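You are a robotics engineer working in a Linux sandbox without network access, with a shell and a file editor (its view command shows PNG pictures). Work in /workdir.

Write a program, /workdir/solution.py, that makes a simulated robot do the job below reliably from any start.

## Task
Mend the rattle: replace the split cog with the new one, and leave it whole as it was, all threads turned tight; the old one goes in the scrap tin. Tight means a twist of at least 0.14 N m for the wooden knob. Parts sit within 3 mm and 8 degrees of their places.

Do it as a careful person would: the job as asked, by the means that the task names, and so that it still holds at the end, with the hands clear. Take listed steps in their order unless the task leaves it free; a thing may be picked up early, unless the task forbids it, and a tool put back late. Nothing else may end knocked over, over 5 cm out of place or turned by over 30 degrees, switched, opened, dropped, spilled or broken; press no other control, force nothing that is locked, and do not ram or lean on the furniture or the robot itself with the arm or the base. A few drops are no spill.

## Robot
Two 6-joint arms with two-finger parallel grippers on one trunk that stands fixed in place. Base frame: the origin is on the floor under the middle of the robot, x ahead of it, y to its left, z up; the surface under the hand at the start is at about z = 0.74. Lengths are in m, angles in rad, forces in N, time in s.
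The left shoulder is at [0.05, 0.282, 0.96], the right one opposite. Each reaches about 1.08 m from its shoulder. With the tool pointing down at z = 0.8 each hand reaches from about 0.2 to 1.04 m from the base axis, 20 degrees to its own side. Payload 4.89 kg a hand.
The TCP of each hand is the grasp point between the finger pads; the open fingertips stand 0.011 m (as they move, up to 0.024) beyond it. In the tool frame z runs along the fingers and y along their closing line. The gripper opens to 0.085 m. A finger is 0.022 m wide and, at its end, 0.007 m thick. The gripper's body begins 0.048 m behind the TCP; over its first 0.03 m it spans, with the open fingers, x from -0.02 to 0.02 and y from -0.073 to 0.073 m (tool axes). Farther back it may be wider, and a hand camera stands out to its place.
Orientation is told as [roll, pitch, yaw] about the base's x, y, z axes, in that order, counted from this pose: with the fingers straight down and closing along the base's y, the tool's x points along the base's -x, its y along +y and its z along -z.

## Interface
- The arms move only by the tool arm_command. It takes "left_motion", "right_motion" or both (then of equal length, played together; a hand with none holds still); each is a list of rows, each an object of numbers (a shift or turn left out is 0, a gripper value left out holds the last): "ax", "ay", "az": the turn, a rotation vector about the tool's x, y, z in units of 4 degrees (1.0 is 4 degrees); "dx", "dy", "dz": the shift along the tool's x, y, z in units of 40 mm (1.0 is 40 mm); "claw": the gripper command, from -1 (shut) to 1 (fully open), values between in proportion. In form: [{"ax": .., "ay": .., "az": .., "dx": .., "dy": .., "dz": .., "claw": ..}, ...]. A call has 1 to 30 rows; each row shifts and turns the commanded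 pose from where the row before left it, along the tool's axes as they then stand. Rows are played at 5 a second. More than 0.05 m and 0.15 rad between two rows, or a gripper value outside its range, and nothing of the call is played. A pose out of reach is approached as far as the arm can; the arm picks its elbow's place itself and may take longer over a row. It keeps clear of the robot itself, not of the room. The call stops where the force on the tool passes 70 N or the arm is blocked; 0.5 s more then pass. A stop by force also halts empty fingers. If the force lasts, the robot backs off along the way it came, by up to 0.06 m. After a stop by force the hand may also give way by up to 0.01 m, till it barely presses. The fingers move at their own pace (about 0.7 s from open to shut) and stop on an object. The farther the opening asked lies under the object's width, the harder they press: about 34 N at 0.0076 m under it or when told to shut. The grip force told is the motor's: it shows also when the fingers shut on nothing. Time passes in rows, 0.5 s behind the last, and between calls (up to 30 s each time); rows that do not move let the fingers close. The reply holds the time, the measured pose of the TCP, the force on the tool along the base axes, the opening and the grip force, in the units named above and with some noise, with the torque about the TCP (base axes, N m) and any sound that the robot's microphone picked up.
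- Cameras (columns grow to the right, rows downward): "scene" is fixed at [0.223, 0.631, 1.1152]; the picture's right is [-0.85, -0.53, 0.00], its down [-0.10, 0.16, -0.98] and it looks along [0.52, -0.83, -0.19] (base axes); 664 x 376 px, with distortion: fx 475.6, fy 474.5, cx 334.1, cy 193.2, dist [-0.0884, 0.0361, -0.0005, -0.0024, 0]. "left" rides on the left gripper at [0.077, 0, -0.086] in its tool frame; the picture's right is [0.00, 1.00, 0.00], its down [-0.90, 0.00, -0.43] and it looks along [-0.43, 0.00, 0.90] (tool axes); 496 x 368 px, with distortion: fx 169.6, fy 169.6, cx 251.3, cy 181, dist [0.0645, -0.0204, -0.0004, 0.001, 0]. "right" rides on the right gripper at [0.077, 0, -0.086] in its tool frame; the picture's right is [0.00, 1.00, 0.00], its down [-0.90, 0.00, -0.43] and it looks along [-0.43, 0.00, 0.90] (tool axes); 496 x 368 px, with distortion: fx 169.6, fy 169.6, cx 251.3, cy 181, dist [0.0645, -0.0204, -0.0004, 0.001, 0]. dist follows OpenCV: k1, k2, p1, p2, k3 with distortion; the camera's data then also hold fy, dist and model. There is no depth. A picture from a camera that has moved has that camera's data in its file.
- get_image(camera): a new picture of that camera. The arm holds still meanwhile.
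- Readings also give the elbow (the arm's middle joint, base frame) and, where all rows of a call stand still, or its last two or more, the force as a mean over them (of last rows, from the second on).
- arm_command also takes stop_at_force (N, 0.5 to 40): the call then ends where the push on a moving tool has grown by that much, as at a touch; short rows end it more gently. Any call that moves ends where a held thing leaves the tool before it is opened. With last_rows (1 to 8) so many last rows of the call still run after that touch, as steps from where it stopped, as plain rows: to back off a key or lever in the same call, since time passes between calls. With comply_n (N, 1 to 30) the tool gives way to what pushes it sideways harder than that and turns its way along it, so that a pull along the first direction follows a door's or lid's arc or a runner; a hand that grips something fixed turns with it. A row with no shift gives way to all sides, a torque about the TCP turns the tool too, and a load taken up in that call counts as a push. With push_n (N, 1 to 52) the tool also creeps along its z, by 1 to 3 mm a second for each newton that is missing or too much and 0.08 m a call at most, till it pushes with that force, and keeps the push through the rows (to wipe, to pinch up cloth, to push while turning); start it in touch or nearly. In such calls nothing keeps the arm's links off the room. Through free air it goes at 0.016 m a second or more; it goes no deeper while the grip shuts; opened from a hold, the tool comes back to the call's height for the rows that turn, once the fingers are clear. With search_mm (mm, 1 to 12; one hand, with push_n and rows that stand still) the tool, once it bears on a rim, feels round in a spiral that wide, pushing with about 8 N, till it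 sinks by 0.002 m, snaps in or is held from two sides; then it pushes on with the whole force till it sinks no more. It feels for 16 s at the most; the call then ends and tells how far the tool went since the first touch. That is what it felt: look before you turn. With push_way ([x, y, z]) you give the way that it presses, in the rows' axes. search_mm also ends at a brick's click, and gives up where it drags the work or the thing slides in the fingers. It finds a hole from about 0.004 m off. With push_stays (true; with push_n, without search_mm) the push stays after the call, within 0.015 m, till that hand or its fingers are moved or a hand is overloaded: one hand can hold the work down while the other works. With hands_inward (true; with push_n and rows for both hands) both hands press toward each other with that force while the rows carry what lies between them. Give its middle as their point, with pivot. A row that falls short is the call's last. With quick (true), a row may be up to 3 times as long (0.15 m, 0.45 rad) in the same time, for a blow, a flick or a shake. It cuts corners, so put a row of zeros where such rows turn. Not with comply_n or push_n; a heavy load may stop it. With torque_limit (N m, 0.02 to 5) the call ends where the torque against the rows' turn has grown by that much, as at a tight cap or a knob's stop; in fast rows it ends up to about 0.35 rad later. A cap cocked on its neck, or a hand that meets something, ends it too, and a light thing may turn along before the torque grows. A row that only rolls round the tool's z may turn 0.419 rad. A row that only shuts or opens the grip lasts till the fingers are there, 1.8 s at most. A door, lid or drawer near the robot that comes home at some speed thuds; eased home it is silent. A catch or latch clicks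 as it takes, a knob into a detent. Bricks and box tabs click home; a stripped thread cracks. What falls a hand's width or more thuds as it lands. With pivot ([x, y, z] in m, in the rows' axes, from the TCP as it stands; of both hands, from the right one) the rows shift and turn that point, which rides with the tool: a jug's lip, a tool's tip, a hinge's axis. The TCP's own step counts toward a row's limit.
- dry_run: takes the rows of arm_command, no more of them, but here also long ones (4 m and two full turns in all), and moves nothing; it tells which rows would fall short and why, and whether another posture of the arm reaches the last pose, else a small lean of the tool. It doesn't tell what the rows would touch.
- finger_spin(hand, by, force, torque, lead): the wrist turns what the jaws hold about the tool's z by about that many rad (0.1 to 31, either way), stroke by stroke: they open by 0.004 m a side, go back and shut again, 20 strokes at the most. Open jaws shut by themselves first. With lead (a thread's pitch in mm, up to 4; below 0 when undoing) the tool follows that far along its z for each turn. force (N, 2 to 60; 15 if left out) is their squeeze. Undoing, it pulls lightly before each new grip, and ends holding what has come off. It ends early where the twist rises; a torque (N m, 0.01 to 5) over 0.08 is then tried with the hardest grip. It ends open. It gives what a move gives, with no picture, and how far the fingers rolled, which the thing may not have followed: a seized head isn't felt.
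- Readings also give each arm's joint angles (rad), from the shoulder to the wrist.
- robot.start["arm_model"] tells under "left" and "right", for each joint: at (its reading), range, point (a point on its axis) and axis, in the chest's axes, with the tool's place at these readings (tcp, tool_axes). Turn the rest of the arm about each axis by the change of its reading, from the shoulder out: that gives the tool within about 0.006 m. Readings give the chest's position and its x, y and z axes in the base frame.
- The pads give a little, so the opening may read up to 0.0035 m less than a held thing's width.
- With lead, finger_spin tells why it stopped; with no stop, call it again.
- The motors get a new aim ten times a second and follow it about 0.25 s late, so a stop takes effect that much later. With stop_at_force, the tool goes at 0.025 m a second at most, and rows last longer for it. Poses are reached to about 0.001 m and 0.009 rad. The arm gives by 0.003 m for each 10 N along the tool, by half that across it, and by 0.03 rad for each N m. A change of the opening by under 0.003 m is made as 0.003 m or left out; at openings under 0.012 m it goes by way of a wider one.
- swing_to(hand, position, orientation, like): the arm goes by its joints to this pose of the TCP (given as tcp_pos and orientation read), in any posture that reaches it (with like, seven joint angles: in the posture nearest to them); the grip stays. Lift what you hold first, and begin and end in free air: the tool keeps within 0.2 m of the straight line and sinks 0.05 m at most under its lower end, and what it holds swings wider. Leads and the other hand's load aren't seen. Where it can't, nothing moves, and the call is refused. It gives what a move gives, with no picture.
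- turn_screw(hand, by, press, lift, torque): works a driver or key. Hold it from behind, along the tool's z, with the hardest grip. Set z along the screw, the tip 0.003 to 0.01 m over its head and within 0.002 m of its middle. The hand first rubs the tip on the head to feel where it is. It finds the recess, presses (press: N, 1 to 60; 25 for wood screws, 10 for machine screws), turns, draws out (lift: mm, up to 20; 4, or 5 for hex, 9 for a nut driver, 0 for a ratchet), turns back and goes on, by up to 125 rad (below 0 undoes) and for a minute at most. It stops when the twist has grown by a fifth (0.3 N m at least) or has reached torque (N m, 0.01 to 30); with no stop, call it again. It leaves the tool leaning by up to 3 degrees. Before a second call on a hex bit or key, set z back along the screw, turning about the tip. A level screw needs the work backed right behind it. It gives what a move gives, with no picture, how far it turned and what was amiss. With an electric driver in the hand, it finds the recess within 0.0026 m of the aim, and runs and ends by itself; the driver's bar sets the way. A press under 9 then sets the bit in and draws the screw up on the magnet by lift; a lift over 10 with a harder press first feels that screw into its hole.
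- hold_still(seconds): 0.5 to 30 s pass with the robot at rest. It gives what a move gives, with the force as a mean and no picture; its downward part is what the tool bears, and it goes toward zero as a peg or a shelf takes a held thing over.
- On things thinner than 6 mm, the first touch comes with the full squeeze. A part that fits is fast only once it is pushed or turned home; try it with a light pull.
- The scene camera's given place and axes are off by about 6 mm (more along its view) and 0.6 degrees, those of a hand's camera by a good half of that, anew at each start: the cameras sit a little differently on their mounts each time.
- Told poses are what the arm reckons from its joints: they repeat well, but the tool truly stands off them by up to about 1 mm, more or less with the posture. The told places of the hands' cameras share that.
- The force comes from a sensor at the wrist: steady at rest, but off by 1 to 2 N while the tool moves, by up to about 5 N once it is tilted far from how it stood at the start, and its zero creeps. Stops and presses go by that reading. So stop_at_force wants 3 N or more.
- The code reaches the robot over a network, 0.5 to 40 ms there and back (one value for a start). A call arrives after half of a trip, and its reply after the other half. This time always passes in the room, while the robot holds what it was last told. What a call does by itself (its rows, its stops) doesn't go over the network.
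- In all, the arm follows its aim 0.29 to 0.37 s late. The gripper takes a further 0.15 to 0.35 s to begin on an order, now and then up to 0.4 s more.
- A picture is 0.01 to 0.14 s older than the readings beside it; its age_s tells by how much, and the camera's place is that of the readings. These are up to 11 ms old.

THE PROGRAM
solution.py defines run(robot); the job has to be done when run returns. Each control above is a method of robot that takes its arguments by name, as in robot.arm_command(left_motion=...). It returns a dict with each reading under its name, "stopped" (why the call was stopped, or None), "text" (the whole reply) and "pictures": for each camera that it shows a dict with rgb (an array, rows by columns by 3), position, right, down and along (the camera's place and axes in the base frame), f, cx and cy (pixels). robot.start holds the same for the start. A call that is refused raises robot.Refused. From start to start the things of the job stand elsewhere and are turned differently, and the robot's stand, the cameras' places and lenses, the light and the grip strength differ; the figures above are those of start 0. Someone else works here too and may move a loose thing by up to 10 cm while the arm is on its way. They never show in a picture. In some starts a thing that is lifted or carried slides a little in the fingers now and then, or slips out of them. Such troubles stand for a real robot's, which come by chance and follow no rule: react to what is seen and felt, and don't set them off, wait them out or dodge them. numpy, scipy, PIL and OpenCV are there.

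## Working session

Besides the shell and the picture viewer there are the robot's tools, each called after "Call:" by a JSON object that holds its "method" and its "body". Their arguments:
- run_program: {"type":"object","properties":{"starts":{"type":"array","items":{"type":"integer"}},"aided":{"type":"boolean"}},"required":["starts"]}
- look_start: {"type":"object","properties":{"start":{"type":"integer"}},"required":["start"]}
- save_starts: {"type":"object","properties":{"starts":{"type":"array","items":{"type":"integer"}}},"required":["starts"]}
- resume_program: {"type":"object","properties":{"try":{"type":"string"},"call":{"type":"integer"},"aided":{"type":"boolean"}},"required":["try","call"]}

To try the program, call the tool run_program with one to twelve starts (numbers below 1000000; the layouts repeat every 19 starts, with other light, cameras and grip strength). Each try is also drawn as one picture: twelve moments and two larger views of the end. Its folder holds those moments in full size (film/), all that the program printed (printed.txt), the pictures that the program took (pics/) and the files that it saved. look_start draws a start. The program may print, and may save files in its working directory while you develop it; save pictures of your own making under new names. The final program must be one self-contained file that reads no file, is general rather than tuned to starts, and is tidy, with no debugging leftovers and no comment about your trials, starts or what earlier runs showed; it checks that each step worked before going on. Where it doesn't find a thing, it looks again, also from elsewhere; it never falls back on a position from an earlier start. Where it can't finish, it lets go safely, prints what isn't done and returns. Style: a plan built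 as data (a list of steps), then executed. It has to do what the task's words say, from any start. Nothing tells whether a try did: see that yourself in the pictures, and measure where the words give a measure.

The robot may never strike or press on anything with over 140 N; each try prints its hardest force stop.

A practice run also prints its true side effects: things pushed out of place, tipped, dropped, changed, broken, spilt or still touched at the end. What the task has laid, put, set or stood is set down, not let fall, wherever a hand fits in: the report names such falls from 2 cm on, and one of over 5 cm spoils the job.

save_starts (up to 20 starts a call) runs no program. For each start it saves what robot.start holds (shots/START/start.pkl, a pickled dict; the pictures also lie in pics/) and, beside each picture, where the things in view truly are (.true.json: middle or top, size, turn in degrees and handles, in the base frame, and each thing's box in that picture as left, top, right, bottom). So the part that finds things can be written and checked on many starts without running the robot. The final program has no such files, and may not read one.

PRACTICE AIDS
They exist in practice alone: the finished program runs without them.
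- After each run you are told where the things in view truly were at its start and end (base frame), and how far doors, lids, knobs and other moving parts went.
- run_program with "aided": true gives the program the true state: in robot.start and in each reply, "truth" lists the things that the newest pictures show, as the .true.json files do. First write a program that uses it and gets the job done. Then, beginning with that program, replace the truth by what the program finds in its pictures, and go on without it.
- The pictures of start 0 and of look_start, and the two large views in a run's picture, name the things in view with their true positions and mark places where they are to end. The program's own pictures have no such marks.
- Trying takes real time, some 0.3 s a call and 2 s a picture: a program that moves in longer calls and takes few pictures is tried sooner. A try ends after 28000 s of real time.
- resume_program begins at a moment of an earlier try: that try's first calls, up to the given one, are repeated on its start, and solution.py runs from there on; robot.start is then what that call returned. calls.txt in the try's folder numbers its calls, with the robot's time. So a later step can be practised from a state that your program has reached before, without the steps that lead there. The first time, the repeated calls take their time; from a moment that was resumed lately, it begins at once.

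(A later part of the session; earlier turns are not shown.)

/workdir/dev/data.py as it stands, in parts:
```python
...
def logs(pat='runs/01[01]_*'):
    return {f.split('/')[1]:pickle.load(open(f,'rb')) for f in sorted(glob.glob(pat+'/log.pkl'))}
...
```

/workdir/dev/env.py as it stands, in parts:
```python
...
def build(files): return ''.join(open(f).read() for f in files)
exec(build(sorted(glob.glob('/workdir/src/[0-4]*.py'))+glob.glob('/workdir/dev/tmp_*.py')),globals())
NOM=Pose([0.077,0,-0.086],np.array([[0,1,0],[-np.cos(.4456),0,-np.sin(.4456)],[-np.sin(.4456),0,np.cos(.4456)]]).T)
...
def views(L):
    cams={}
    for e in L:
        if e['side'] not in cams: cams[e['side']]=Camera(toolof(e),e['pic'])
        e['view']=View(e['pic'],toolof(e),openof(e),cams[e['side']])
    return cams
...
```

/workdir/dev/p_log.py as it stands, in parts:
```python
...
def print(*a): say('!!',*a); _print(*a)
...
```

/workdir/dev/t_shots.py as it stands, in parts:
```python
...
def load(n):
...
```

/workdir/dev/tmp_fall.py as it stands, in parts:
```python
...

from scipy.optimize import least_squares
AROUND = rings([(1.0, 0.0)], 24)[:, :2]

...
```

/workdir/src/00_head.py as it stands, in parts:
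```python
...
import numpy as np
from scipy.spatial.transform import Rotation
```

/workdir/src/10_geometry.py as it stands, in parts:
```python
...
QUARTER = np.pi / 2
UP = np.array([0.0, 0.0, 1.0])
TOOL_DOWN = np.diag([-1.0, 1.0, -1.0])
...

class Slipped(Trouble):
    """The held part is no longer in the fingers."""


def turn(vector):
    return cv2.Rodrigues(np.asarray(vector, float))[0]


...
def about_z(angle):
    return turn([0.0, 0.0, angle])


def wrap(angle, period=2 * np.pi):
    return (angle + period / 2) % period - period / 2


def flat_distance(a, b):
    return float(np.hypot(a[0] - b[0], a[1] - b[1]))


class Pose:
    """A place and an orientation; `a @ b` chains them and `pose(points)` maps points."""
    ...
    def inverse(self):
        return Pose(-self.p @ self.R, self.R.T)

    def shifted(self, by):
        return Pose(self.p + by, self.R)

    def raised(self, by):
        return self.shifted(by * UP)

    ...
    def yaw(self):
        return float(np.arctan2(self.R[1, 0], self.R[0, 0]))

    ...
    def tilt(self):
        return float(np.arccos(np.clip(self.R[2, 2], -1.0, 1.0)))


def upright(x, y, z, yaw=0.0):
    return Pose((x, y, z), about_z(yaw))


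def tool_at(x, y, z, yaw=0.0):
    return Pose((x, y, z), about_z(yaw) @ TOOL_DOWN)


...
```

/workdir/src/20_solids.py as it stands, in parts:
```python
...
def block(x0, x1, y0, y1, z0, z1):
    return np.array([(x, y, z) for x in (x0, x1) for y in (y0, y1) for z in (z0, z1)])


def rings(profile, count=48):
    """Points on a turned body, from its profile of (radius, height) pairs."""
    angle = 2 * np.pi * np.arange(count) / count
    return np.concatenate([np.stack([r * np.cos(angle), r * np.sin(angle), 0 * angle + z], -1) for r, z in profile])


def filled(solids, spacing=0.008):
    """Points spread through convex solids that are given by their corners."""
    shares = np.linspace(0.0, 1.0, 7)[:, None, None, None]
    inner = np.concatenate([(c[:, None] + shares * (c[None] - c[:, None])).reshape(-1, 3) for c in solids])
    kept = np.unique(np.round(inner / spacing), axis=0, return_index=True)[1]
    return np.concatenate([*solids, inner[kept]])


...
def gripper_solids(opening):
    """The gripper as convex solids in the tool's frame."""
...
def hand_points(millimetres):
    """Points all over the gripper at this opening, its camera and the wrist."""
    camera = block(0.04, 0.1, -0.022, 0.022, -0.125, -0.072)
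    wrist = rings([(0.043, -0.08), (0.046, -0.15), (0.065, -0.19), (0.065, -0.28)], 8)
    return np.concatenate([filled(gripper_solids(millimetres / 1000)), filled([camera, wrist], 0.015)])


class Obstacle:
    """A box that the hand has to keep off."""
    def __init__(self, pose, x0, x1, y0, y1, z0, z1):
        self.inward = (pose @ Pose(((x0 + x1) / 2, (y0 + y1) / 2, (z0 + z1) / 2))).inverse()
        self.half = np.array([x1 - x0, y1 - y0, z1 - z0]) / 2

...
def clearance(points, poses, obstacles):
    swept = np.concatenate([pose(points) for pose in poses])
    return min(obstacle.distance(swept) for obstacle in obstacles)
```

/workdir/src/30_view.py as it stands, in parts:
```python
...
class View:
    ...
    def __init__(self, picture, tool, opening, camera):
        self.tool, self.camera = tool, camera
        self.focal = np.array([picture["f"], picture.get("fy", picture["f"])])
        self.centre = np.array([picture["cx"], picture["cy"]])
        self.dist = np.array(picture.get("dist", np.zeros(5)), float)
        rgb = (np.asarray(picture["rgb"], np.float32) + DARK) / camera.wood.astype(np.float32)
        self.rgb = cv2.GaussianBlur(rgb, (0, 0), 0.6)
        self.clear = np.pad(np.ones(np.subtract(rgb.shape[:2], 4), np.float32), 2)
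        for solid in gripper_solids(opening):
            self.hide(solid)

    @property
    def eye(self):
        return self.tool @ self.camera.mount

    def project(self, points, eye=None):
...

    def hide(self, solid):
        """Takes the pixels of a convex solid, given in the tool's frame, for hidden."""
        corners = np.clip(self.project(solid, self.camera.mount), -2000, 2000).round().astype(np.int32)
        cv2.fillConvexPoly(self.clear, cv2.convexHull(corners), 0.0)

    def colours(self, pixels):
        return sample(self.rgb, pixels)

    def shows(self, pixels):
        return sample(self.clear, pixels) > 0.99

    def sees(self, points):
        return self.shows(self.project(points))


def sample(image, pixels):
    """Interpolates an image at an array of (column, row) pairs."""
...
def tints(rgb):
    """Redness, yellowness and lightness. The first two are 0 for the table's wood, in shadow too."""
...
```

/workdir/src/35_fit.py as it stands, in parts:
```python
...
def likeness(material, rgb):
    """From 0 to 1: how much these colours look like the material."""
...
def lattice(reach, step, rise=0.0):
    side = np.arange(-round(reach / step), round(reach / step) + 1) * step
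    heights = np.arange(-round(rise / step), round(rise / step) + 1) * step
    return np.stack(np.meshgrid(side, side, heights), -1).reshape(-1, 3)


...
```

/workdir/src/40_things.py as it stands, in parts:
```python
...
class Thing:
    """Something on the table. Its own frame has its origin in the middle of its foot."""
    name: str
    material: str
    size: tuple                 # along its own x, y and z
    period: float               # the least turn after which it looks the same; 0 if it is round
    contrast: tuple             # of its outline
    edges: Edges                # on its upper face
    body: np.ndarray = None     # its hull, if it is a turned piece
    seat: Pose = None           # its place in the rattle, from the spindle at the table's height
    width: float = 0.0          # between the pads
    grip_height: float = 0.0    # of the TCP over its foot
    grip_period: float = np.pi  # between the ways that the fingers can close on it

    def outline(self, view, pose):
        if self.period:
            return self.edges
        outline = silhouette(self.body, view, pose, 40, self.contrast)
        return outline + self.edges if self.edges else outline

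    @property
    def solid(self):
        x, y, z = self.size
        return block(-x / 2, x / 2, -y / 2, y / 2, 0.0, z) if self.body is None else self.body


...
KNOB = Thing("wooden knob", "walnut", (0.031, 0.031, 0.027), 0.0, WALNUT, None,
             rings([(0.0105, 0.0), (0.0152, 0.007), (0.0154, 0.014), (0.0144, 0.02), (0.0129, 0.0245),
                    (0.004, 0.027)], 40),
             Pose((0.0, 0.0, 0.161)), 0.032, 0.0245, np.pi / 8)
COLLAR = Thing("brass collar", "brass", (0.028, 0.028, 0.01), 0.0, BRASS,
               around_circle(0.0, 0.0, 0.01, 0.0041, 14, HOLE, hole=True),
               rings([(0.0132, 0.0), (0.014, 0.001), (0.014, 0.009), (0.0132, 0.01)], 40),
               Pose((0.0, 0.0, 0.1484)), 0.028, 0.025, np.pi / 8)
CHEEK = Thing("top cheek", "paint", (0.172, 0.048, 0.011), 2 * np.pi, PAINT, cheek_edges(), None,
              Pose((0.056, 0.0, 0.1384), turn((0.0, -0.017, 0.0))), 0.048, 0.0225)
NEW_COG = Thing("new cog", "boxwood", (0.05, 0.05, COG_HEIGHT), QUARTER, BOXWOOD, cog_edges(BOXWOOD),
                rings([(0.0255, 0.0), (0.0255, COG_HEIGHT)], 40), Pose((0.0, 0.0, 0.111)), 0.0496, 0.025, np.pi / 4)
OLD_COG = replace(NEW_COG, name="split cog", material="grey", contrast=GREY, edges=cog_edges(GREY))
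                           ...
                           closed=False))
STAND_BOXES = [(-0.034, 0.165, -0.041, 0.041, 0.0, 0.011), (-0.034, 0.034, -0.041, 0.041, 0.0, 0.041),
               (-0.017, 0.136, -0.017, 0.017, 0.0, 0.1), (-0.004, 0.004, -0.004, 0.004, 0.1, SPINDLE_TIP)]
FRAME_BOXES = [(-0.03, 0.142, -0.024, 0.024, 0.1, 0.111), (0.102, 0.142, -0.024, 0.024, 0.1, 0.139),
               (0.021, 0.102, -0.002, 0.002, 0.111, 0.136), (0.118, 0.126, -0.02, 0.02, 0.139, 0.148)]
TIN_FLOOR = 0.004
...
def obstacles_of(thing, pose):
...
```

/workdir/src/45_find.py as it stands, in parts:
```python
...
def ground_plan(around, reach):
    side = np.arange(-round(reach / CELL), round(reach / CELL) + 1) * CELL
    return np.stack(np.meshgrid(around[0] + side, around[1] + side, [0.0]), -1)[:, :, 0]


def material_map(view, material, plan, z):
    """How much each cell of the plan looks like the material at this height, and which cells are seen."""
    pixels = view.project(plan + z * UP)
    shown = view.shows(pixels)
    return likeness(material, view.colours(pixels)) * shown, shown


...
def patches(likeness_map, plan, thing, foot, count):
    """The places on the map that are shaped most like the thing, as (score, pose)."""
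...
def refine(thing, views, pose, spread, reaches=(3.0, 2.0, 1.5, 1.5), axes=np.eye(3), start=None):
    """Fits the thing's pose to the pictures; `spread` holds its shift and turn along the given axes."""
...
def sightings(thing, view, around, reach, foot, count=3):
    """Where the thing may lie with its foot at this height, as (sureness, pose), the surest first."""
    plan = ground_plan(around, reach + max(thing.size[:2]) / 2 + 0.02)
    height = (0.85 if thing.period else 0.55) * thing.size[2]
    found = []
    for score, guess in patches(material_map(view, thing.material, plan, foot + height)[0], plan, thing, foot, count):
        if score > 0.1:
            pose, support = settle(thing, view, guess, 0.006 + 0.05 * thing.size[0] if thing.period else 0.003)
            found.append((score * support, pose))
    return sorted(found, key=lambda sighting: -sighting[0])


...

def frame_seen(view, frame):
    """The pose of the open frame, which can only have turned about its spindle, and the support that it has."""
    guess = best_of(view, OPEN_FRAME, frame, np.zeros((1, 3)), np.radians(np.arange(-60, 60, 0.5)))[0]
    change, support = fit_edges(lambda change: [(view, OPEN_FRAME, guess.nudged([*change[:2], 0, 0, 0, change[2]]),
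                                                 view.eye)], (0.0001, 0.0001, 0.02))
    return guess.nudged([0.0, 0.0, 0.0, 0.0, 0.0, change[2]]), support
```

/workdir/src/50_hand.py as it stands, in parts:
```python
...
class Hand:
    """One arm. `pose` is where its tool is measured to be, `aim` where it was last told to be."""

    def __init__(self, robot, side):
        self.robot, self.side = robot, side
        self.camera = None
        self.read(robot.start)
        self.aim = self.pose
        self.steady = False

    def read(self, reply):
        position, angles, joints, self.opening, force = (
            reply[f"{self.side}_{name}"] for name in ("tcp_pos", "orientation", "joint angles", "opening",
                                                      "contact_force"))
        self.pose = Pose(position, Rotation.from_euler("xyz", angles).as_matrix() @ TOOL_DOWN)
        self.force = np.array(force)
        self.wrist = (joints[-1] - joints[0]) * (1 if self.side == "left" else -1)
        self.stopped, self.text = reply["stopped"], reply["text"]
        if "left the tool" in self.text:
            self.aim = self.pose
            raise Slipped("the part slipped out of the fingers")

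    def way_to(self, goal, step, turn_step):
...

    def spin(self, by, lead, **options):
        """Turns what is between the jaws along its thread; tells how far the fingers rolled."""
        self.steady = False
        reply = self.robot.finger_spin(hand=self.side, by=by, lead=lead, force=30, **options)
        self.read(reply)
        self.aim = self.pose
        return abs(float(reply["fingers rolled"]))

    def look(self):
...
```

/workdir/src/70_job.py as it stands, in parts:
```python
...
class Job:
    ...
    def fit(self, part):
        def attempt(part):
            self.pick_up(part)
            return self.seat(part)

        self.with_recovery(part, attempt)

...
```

```bash
cd /workdir; mkdir -p dev/old1; cp src/* dev/old1/; mv dev/tmp_fall.py dev/old1/
python - <<'E'
def sub(f,*pairs):
    f='/workdir/src/'+f; s=open(f).read()
    for a,b in pairs:
        assert s.count(a)==1,(f,a)
        s=s.replace(a,b)
    open(f,'w').write(s)
sub('00_head.py',('from scipy.spatial','from scipy.optimize import least_squares\nfrom scipy.spatial'))
sub('10_geometry.py',
('''class Slipped(Trouble):
    """The held part is no longer in the fingers."""
''','''class Lost(Trouble):
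    """The part in work has got away from the fingers and has to be found again."""
'''),
('''def wrap(angle''','''def about_y(angle):
    return turn([0.0, angle, 0.0])


def wrap(angle'''),
('np.arctan2(self.R[1, 0], self.R[0, 0])','np.arctan2(-self.R[0, 1], self.R[1, 1])'),
('''        return float(np.arccos(np.clip(self.R[2, 2], -1.0, 1.0)))
''','''        return float(np.arccos(np.clip(self.R[2, 2], -1.0, 1.0)))

    @property
    def level(self):
        return self.tilt < 0.2
'''),
('''def tool_at(x, y, z, yaw=0.0):
    return Pose((x, y, z), about_z(yaw) @ TOOL_DOWN)
''','''def tool_at(x, y, z, yaw=0.0, pitch=0.0):
    """A pose of the tool with its closing line level. A pitch above 0 raises the side with the camera."""
    return Pose((x, y, z), about_z(yaw) @ TOOL_DOWN @ about_y(pitch))
'''))
sub('20_solids.py',
('''        self.inward = (pose''','''        self.corners = pose(block(x0, x1, y0, y1, z0, z1))
        self.inward = (pose'''))
sub('30_view.py',
('''        for solid in gripper_solids(opening):
            self.hide(solid)
''','''        for solid in gripper_solids(opening):
            self.blank(self.clear, tool(solid))
'''),
('''    def hide(self, solid):
        """Takes the pixels of a convex solid, given in the tool's frame, for hidden."""
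        corners = np.clip(self.project(solid, self.camera.mount), -2000, 2000).round().astype(np.int32)
        cv2.fillConvexPoly(self.clear, cv2.convexHull(corners), 0.0)
''','''    def blank(self, image, solid):
        """Sets those pixels of the image to 0 that this convex solid covers."""
        corners = np.clip(self.project(solid), -2000, 2000).round().astype(np.int32)
        cv2.fillConvexPoly(image, cv2.convexHull(corners), 0.0)
'''),
('''
    def sees(self, points):
        return self.shows(self.project(points))
''',''))
sub('40_things.py',
('''    grip_height: float = 0.0    # of the TCP over its foot
''','''    depth: float = 0.0          # of its middle beyond the TCP
'''),
('''    @property
    def solid(self):''','''    def middle(self, pose):
        return pose((0.0, 0.0, self.size[2] / 2))

    def leaning(self, pose, tilt, toward):
        """The pose with the same middle whose axis is tilted so far, and toward that bearing."""
        R = about_z(toward) @ about_y(tilt)
        return Pose(self.middle(pose) - R[:, 2] * self.size[2] / 2, R)

    @property
    def solid(self):'''),
('0.032, 0.0245, np.pi / 8','0.032, 0.011, np.pi / 8'),
('0.028, 0.025, np.pi / 8','0.028, 0.02, np.pi / 8'),
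('turn((0.0, -0.017, 0.0))), 0.048, 0.0225)','about_y(-0.017)), 0.048, 0.017)'),
('0.0496, 0.025, np.pi / 4','0.0496, 0.012, np.pi / 4'),
('''STAND_BOXES = [''','''FRAME_HEAD = Pose((0.122, 0.0, 0.139))
STAND_BOXES = ['''))
sub('45_find.py',
('''def frame_seen(view, frame):''','''def tin_is_filled(view, tin):
    """Whether the tin's floor, which is smooth when it is empty, shows the dark nooks of a cog."""
    floor = lattice(0.052, 0.002)
    pixels = view.project(tin(floor[np.abs(floor[:, 1]) < 0.037] + TIN_FLOOR * UP))
    nook = int(0.016 * view.focal[0] / np.linalg.norm(view.eye.p - tin.p)) | 1
    darkness = cv2.morphologyEx(tints(view.rgb)[2], cv2.MORPH_BLACKHAT, np.ones((nook, nook)))
    return np.percentile(sample(darkness, pixels) * view.shows(pixels), 99) > 0.45


def frame_seen(view, frame):'''))
E
cat > src/47_stray.py <<'E'
# ---------------------------------------------------------------- finding things that have fallen or been moved

BEARINGS = rings([(1.0, 0.0)], 24)[:, :2]


def novelty(thing, before, now, origin):
    """Where the thing's colour shows now but did not before. `origin` is where the thing itself lay then."""
    earlier = cv2.dilate(likeness(thing.material, before.rgb), np.ones((3, 3)))
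    before.blank(earlier, origin(thing.solid))
    return np.maximum(likeness(thing.material, now.rgb) - earlier, 0.0)


def likeliest(thing, views, images, plan, heights, obstacles, count):
    """The level poses on which several views agree best, as (score, pose); an image marks the thing in each."""
    found = []
    for z in heights:
        marked = shown = 0.0
        for view, image in zip(views, images):
            clear = view.clear.copy()
            for obstacle in obstacles:
                if obstacle.corners[:, 2].max() > z:
                    view.blank(clear, np.maximum(obstacle.corners, (-np.inf, -np.inf, z)))
            pixels = view.project(plan + z * UP)
            marked, shown = marked + sample(image * clear, pixels), shown + sample(clear, pixels)
        found += patches(marked / np.maximum(shown, 2.0), plan, thing, z - thing.size[2] / 2, count)
    best = []
    for score, pose in sorted(found, key=lambda entry: -entry[0]):
        if all(flat_distance(pose.p, other.p) > 0.04 for _, other in best):
            best.append((score, pose))
    return best[:count]


def extents(thing, view, middle):
    """How far the patch of the thing's colour round this point reaches in the picture, along each bearing."""
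    centre = view.project(middle)
    reach = view.focal[0] * (0.55 * np.linalg.norm(thing.size[1:]) + 0.006) / view.eye.inverse()(middle)[2]
    pixels = centre + lattice(reach, 0.33)[:, :2]
    pixels = pixels[np.linalg.norm(pixels - centre, axis=1) < reach]
    pixels = pixels[likeness(thing.material, view.colours(pixels)) > 0.5]
    return np.sort(np.vstack([pixels, [centre] * 4]) @ BEARINGS.T, 0)[-4]


def lie_of_disc(thing, views, guess):
    """The pose of a cog or collar, from the outlines of its colour. In doubt it lies level."""
    seen = np.concatenate([extents(thing, view, thing.middle(guess)) for view in views])

    def posed(values):
        tilt, toward = np.hypot(*values[3:5]), np.arctan2(values[4], values[3])
        return thing.leaning(guess.shifted(0.01 * values[:3]), wrap(tilt, np.pi), toward)

    def misfit(values):
        points = posed(values)(thing.body)
        return np.concatenate([(view.project(points) @ BEARINGS.T).max(0) for view in views]) + values[5] - seen

    limits = np.array([2.0, 2.0, 2.0, np.pi, np.pi, 1.0])
    fits = [least_squares(misfit, [0.0, 0.0, 0.0, *lean, 0.0], bounds=(-limits, limits), loss="cauchy", f_scale=0.5,
                          max_nfev=30) for lean in [(0.01, 0.0), *(0.6 * BEARINGS[::6]), *(1.4 * BEARINGS[::4])]]
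    return posed(min(fits, key=lambda fit: fit.cost / len(seen) - 0.03 * posed(fit.x).level).x)


def lie_of_knob(views, guess):
    """The knob's pose. Its dark bore shows unless it stands upright."""
    def placed(pose):
        return refine(KNOB, views, pose, (0.003, 0.003, 0.003, 0.0, 0.0, 0.0), (4.0, 3.0, 2.0, 1.5))[0]

    def bore_darkness(pose):
        darkness = [0.0]
        for view in views:
            toward = view.eye.p - pose.p
            if -pose.R[:, 2] @ toward > 0.15 * np.linalg.norm(toward):
                light = tints(view.colours(view.project(pose(rings([(0.001, 0.0), (0.0075, 0.0)], 12)))))[2]
                darkness.append(np.median(light[12:]) - light[:12].mean())
        return darkness

    pose = placed(guess)
    ways = [KNOB.leaning(pose, QUARTER, toward) for toward in np.radians(np.arange(0, 360, 6))]
    way = max([KNOB.leaning(pose, np.pi, 0.0), *ways], key=lambda way: sum(bore_darkness(way)))
    return placed(way) if max(bore_darkness(way)) > 0.5 else pose


def lie_of_slab(thing, views, guess):
    """The pose of the cheek or the tin, from its edges."""
    fits = [refine(thing, views, guess @ Pose(R=about_z(way)), (0.005, 0.005, 0.005, 0.1, 0.1, 0.05),
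                   (8.0, 6.0, 4.0, 3.0, 2.0, 1.5, 1.5)) for way in (0.0, np.pi)]
    return max(fits, key=lambda fit: fit[1])[0]


def lie_of(thing, views, guess, obstacles, table):
    """How the thing lies, from close views of several sides; None if it is not there after all."""
    middle = thing.middle(guess)
    score, pose = likeliest(thing, views, [likeness(thing.material, view.rgb) for view in views],
                            ground_plan(middle, thing.size[0] / 2 + 0.035),
                            middle[2] + np.arange(-0.021, 0.022, 0.003), obstacles, 1)[0]
    if score < 0.35:
        return None
    if thing is KNOB:
        pose = lie_of_knob(views, pose)
    else:
        pose = lie_of_slab(thing, views, pose) if thing.body is None else lie_of_disc(thing, views, pose)
    if pose.tilt < (0.04 if thing is CHEEK else 0.2):
        pose = thing.leaning(pose, 0.0, pose.yaw)
    afloat = pose(thing.solid)[:, 2].min() - table
    return pose.raised(-afloat) if afloat < 0.006 else pose


E
python - <<'E'
def sub(f,*pairs):
    f='/workdir/src/'+f; s=open(f).read()
    for a,b in pairs:
        assert s.count(a)==1,(f,a)
        s=s.replace(a,b)
    open(f,'w').write(s)
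sub('50_hand.py',
('''    """One arm. `pose` is where its tool is measured to be, `aim` where it was last told to be."""
''','''    """One arm. `pose` is where its tool is measured to be, `aim` where it was last told to be.

    `load` is the part in its fingers, and `held` the pose of that part in the tool's frame.
    """
'''),
('''        self.camera = None
        self.read''','''        self.camera = self.load = self.held = None
        self.read'''),
('''        self.force = np.array(force)
''',''),
('''        position, angles, joints, self.opening, force = (
            reply[f"{self.side}_{name}"] for name in ("tcp_pos", "orientation", "joint angles", "opening",
                                                      "contact_force"))
''','''        position, angles, joints, self.opening = (
            reply[f"{self.side}_{name}"] for name in ("tcp_pos", "orientation", "joint angles", "opening"))
'''),
('''        if "left the tool" in self.text:
            self.aim = self.pose
            raise Slipped("the part slipped out of the fingers")
''','''        if "left the tool" in self.text or self.load and self.opening < self.load.width - 0.008:
            self.aim, self.load, self.held = self.pose, None, None
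            raise Lost("it slipped out of the fingers")
'''),
('''    def spin(self, by''','''    def unload(self):
        """Counts the held part as held no longer, and tells its pose."""
        pose, self.load, self.held = self.pose @ self.held, None, None
        return pose

    def points(self, opening):
        """Points all over the hand and what it holds, in the tool's frame."""
        points = hand_points(round(1000 * opening))
        return np.concatenate([points, self.held(filled([self.load.solid]))]) if self.load else points

    def spin(self, by'''),
('''        """Turns what is between the jaws along its thread; tells how far the fingers rolled."""
        self.steady = False
        reply = self.robot.finger_spin(hand=self.side, by=by, lead=lead, force=30, **options)
        self.read(reply)
        self.aim = self.pose
        return abs(float(reply["fingers rolled"]))
''','''        """Turns what is between the jaws along its thread."""
        self.steady = False
        self.read(self.robot.finger_spin(hand=self.side, by=by, lead=lead, force=30, **options))
        self.aim = self.pose
        if "nothing" in (self.stopped or ""):
            raise Lost("it is not between the fingers")
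'''))
E
cat > src/60_bench.py <<'E'
# ---------------------------------------------------------------- the bench as the robot knows it

TABLE_HEIGHT = 0.74  # roughly; a touch on the rattle tells better
SURE = 0.4           # a sighting counts from this sureness on


class Bench:
    """Where everything lies. `stand` and `frame` have their origin on the spindle, at the table's height.

    `survey` holds views from before anything was touched, and `origins` where the things lay in them.
    """

    def __init__(self):
        self.table = TABLE_HEIGHT
        self.stand = self.frame = None
        self.places, self.origins = {}, {}
        self.survey = []

    def note(self, thing, pose):
        self.places[thing] = self.origins[thing] = pose

    def set_rattle(self, cheek):
        spindle = cheek @ CHEEK.seat.inverse()
        self.stand = self.frame = upright(*spindle.p, spindle.yaw)
        self.table = spindle.p[2]
        for part in (OLD_COG, CHEEK, COLLAR, KNOB):
            self.note(part, self.seat_of(part))

    def seat_of(self, part):
        return (self.frame if part is CHEEK else self.stand) @ part.seat

    def on_rattle(self, pose):
        return pose.p[2] > self.table + 0.09

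    def obstacles(self, but=None):
        found = [Obstacle(Pose((0.0, 0.0, self.table)), -2.0, 2.0, -2.0, 2.0, -0.1, -0.02)]
        if self.stand:
            found += [Obstacle(self.stand, *box) for box in STAND_BOXES]
            found += [Obstacle(self.frame, *box) for box in FRAME_BOXES]
        return found + [box for thing, pose in self.places.items() if thing is not but
                        for box in obstacles_of(thing, pose)]

    def in_sight(self, eye, thing, pose):
        """Whether nothing known stands between the eye and the thing at this pose."""
        line = np.linspace(eye, pose((0.0, 0.0, thing.size[2])), 80)
        line = line[np.linalg.norm(line - line[-1], axis=1) > 0.015]
        return clearance(line, [Pose()], self.obstacles(but=thing)) > 0

    def surveyed(self, thing, foot):
        """The sightings of the thing in the survey, the surest first. Pictures on the leaflet do not count."""
        found = [(sureness, pose, view) for view in self.survey
                 for sureness, pose in sightings(thing, view, view.tool.p, 0.4, foot)
                 if self.in_sight(view.eye.p, thing, pose)]
        return sorted(found, key=lambda sighting: -sighting[0])

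    def free_places(self, part):
        """Spots on bare table, well clear of everything and of the table's edges, the handiest first."""
        plan = ground_plan(self.stand.p, 0.45)
        wood = np.max([material_map(view, "table", plan, self.table) for view in self.survey], 0)
        bare = cv2.blur(wood.astype(np.float32), (49, 49), borderType=cv2.BORDER_CONSTANT)
        spots = plan[::8, ::8][bare[::8, ::8] > 0.93] + self.table * UP
        handy = self.stand.p + (-0.04, 0.1, 0.0)
        obstacles = self.obstacles(but=part)[1:]
        for spot in sorted(spots, key=lambda spot: np.linalg.norm((spot - handy) * (2.0, 1.0, 0.0))):
            if clearance(spot[None], [Pose()], obstacles) > part.size[0] / 2 + 0.05:
                yield spot


E
python - <<'E'
f='/workdir/src/45_find.py'; s=open(f).read()
s=s.replace('''    """How much each cell of the plan looks like the material at this height, and which cells are seen."""
    pixels = view.project(plan + z * UP)
    shown = view.shows(pixels)
    return likeness(material, view.colours(pixels)) * shown, shown
''','''    """How much each cell of the plan looks like the material at this height; 0 where it is not seen."""
    pixels = view.project(plan + z * UP)
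    return likeness(material, view.colours(pixels)) * view.shows(pixels)
''').replace('foot + height)[0], plan','foot + height), plan')
open(f,'w').write(s)
E
cat > dev/t6.py <<'E'
from env import *
TH={'wooden knob':KNOB,'brass collar':COLLAR,'top cheek':CHEEK,'split cog':OLD_COG,'cog':NEW_COG}
import collections; R=collections.defaultdict(list)
for k,L in {**logs('runs/01[345]_*'),**logs('runs/016_*')}.items():
    cams=views(L); cams['left'].mount=Pose(*L[-1]['mount'])
    for e in L:
        if 'still_there' not in e['by'] or e['load']: continue
        t0=L[-1]['all']['rattle handle']['centre']
        if flat_distance(e['tool'][0],t0)>0.07 or e['tool'][0][2]<0.9: continue
        S=upright(t0[0],t0[1],0.74,-QUARTER)
        for n,th in TH.items():
            seat=S@th.seat
            if abs(seat.p[2]+th.size[2]/2+th.depth+0.05-e['tool'][0][2])>0.035 or flat_distance(seat.p,e['tool'][0])>0.01 and not(th is CHEEK and 'cog' in e['tag']): continue
            t=e['all'].get(n); there=t is not None and np.linalg.norm(np.array(t['centre'])-th.middle(seat))<0.004
            r=sightings(th,e['view'],seat.p,0.0,seat.p[2],1)
            R[n,there,e['tag'][:22]].append((round(r[0][0],2),round(1000*flat_distance(r[0][1].p,seat.p),1)) if r else (0,99))
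for k,v in sorted(R.items()): v=np.array(v); print(k,len(v),'sure',v[:,0].min(),np.median(v[:,0]),v[:,0].max(),'dist',v[:,1].min(),v[:,1].max())
E
python dev/t6.py
```

```text
('brass collar', np.False_, 'fit the new cog') 1 sure 0 0.0 0 dist 99 99
('brass collar', np.True_, 'close wooden knob 16') 2 sure 0.51 0.55 0.59 dist 0.6 1.4
('brass collar', np.True_, 'close wooden knob 6') 6 sure 0.08 0.535 0.63 dist 0.1 9.1
('brass collar', np.True_, 'fit the collar') 13 sure 0.5 0.59 0.66 dist 0.1 1.7
('brass collar', np.True_, 'set the collar aside') 21 sure 0.48 0.57 0.65 dist 0.2 1.2
('cog', np.False_, 'close top cheek 26') 1 sure 0 0.0 0 dist 99 99
('cog', np.False_, 'close top cheek 36') 4 sure 0 0.0 0 dist 99 99
('cog', np.False_, 'put the split cog in t') 21 sure 0.0 0.0 0.04 dist 28.8 99.0
('cog', np.True_, 'fit the new cog') 14 sure 0.58 0.625 0.71 dist 0.2 1.3
('split cog', np.False_, 'fit the new cog') 14 sure 0.0 0.05 0.07 dist 5.5 99.0
('split cog', np.True_, 'close top cheek 26') 1 sure 0.35 0.35 0.35 dist 8.8 8.8
('split cog', np.True_, 'close top cheek 36') 4 sure 0.33 0.35 0.37 dist 8.3 9.1
('split cog', np.True_, 'put the split cog in t') 21 sure 0.28 0.34 0.43 dist 7.8 9.8
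('top cheek', np.False_, 'fit the new cog') 14 sure 0.02 0.14 0.2 dist 8.6 60.6
('top cheek', np.False_, 'put the split cog in t') 21 sure 0.11 0.18 0.24 dist 13.2 29.7
('top cheek', np.True_, 'close brass collar 16') 3 sure 0.72 0.81 0.81 dist 0.1 0.3
('top cheek', np.True_, 'close brass collar 26') 2 sure 0.79 0.795 0.8 dist 0.3 0.8
('top cheek', np.True_, 'close top cheek 26') 2 sure 0.78 0.795 0.81 dist 0.7 0.8
('top cheek', np.True_, 'fit the top cheek') 14 sure 0.72 0.8 0.92 dist 0.3 3.7
('top cheek', np.True_, 'set the top cheek asid') 21 sure 0.71 0.8 0.9 dist 0.1 3.4
('wooden knob', np.False_, 'close wooden knob 16') 2 sure 0 0.0 0 dist 99 99
('wooden knob', np.False_, 'close wooden knob 6') 6 sure 0.02 0.035 0.43 dist 2.1 17.5
('wooden knob', np.False_, 'fit the collar') 13 sure 0.0 0.04 0.04 dist 6.6 99.0
('wooden knob', np.False_, 'set the collar aside') 21 sure 0.0 0.01 0.06 dist 8.2 99.0
```

```bash
cd /workdir && ls -la . src dev dev/old1 && wc -l src/*.py && cat dev/mk.py
```

```text
.:
total 96
drwxr-xr-x  8 agent agent  4096 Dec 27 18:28 .
drwxr-xr-x 22 root  root   4096 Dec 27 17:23 ..
drwxr-xr-x  3 agent agent  4096 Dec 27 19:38 dev
drwxr-xr-x  2 agent agent  4096 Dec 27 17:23 pics
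drwxr-xr-x 60 agent agent  4096 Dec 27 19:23 runs
drwxr-xr-x 21 agent agent  4096 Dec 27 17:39 shots
-rw-r--r--  1 agent agent 63320 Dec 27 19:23 solution.py
drwxr-xr-x  2 agent agent  4096 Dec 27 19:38 src
drwxr-xr-x  3 agent agent  4096 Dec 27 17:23 start0

dev:
total 4452
drwxr-xr-x 3 agent agent    4096 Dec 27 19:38 .
drwxr-xr-x 8 agent agent    4096 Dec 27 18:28 ..
-rw-r--r-- 1 agent agent  587467 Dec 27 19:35 a.png
-rw-r--r-- 1 agent agent 1731717 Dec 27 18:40 b.png
-rw-r--r-- 1 agent agent 2084923 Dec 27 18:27 c.png
-rw-r--r-- 1 agent agent     563 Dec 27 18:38 caldata.py
-rw-r--r-- 1 agent agent    1345 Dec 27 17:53 cam.py
-rw-r--r-- 1 agent agent    7645 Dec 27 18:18 collect.py
-rw-r--r-- 1 agent agent     777 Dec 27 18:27 data.py
-rw-r--r-- 1 agent agent    1720 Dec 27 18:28 env.py
-rw-r--r-- 1 agent agent    2447 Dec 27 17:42 lib0.py
-rw-r--r-- 1 agent agent    1240 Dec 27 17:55 lib1.py
-rw-r--r-- 1 agent agent     301 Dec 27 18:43 mk.py
-rw-r--r-- 1 agent agent     706 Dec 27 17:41 mont.py
drwxr-xr-x 2 agent agent    4096 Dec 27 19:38 old1
-rw-r--r-- 1 agent agent    2746 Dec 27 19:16 p_drop.py
-rw-r--r-- 1 agent agent    3986 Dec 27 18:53 p_log.py
-rw-r--r-- 1 agent agent    1745 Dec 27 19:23 p_seat.py
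-rw-r--r-- 1 agent agent     533 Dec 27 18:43 p_survey.py
-rw-r--r-- 1 agent agent     615 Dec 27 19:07 t1.py
-rw-r--r-- 1 agent agent     282 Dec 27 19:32 t2.py
-rw-r--r-- 1 agent agent    1218 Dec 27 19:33 t3.py
-rw-r--r-- 1 agent agent    1326 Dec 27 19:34 t4.py
-rw-r--r-- 1 agent agent     717 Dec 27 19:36 t5.py
-rw-r--r-- 1 agent agent    1233 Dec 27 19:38 t6.py
-rw-r--r-- 1 agent agent    1508 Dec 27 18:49 t_cal.py
-rw-r--r-- 1 agent agent    1206 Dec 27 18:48 t_close.py
-rw-r--r-- 1 agent agent    2277 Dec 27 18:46 t_col.py
-rw-r--r-- 1 agent agent     493 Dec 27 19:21 t_fall.py
-rw-r--r-- 1 agent agent    2338 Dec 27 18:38 t_geo.py
-rw-r--r-- 1 agent agent    1500 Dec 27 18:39 t_geo2.py
-rw-r--r-- 1 agent agent     720 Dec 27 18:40 t_geo3.py
-rw-r--r-- 1 agent agent    1341 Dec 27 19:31 t_new.py
-rw-r--r-- 1 agent agent     349 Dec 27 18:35 t_sheet.py
-rw-r--r-- 1 agent agent    1264 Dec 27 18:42 t_shots.py
-rw-r--r-- 1 agent agent    1216 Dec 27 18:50 t_survey.py
-rw-r--r-- 1 agent agent    1027 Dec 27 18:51 t_z.py
-rw-r--r-- 1 agent agent     263 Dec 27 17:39 up.py

dev/old1:
total 96
drwxr-xr-x 2 agent agent  4096 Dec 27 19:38 .
drwxr-xr-x 3 agent agent  4096 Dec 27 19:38 ..
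-rw-r--r-- 1 agent agent   346 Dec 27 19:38 00_head.py
-rw-r--r-- 1 agent agent  2980 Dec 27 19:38 10_geometry.py
-rw-r--r-- 1 agent agent  3158 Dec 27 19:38 20_solids.py
-rw-r--r-- 1 agent agent  3833 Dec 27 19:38 30_view.py
-rw-r--r-- 1 agent agent  8213 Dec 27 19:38 35_fit.py
-rw-r--r-- 1 agent agent  5307 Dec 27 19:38 40_things.py
-rw-r--r-- 1 agent agent  7283 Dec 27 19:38 45_find.py
-rw-r--r-- 1 agent agent  4540 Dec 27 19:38 50_hand.py
-rw-r--r-- 1 agent agent  2664 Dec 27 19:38 60_bench.py
-rw-r--r-- 1 agent agent 17885 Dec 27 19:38 70_job.py
-rw-r--r-- 1 agent agent  1380 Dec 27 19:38 90_plan.py
-rw-r--r-- 1 agent agent  4563 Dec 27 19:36 tmp_fall.py

src:
total 96
drwxr-xr-x 2 agent agent  4096 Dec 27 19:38 .
drwxr-xr-x 8 agent agent  4096 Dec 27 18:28 ..
-rw-r--r-- 1 agent agent   387 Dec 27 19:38 00_head.py
-rw-r--r-- 1 agent agent  3268 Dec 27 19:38 10_geometry.py
-rw-r--r-- 1 agent agent  3217 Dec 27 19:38 20_solids.py
-rw-r--r-- 1 agent agent  3751 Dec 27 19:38 30_view.py
-rw-r--r-- 1 agent agent  8213 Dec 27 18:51 35_fit.py
-rw-r--r-- 1 agent agent  5674 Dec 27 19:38 40_things.py
-rw-r--r-- 1 agent agent  7760 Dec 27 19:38 45_find.py
-rw-r--r-- 1 agent agent  5172 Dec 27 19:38 47_stray.py
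-rw-r--r-- 1 agent agent  5078 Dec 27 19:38 50_hand.py
-rw-r--r-- 1 agent agent  3154 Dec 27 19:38 60_bench.py
-rw-r--r-- 1 agent agent 17885 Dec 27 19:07 70_job.py
-rw-r--r-- 1 agent agent  1380 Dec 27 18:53 90_plan.py
   13 src/00_head.py
  111 src/10_geometry.py
   69 src/20_solids.py
   87 src/30_view.py
  160 src/35_fit.py
  111 src/40_things.py
  156 src/45_find.py
  105 src/47_stray.py
  117 src/50_hand.py
   68 src/60_bench.py
  389 src/70_job.py
   35 src/90_plan.py
 1421 total
import sys,glob
# usage: mk.py pattern extra...   builds solution.py from the source parts plus dev parts
parts=sorted(glob.glob('/workdir/src/'+sys.argv[1]+'*.py'))+['/workdir/dev/'+f for f in sys.argv[2:]]
open('/workdir/solution.py','w').write(''.join(open(f).read() for f in parts).rstrip()+'\n')
```

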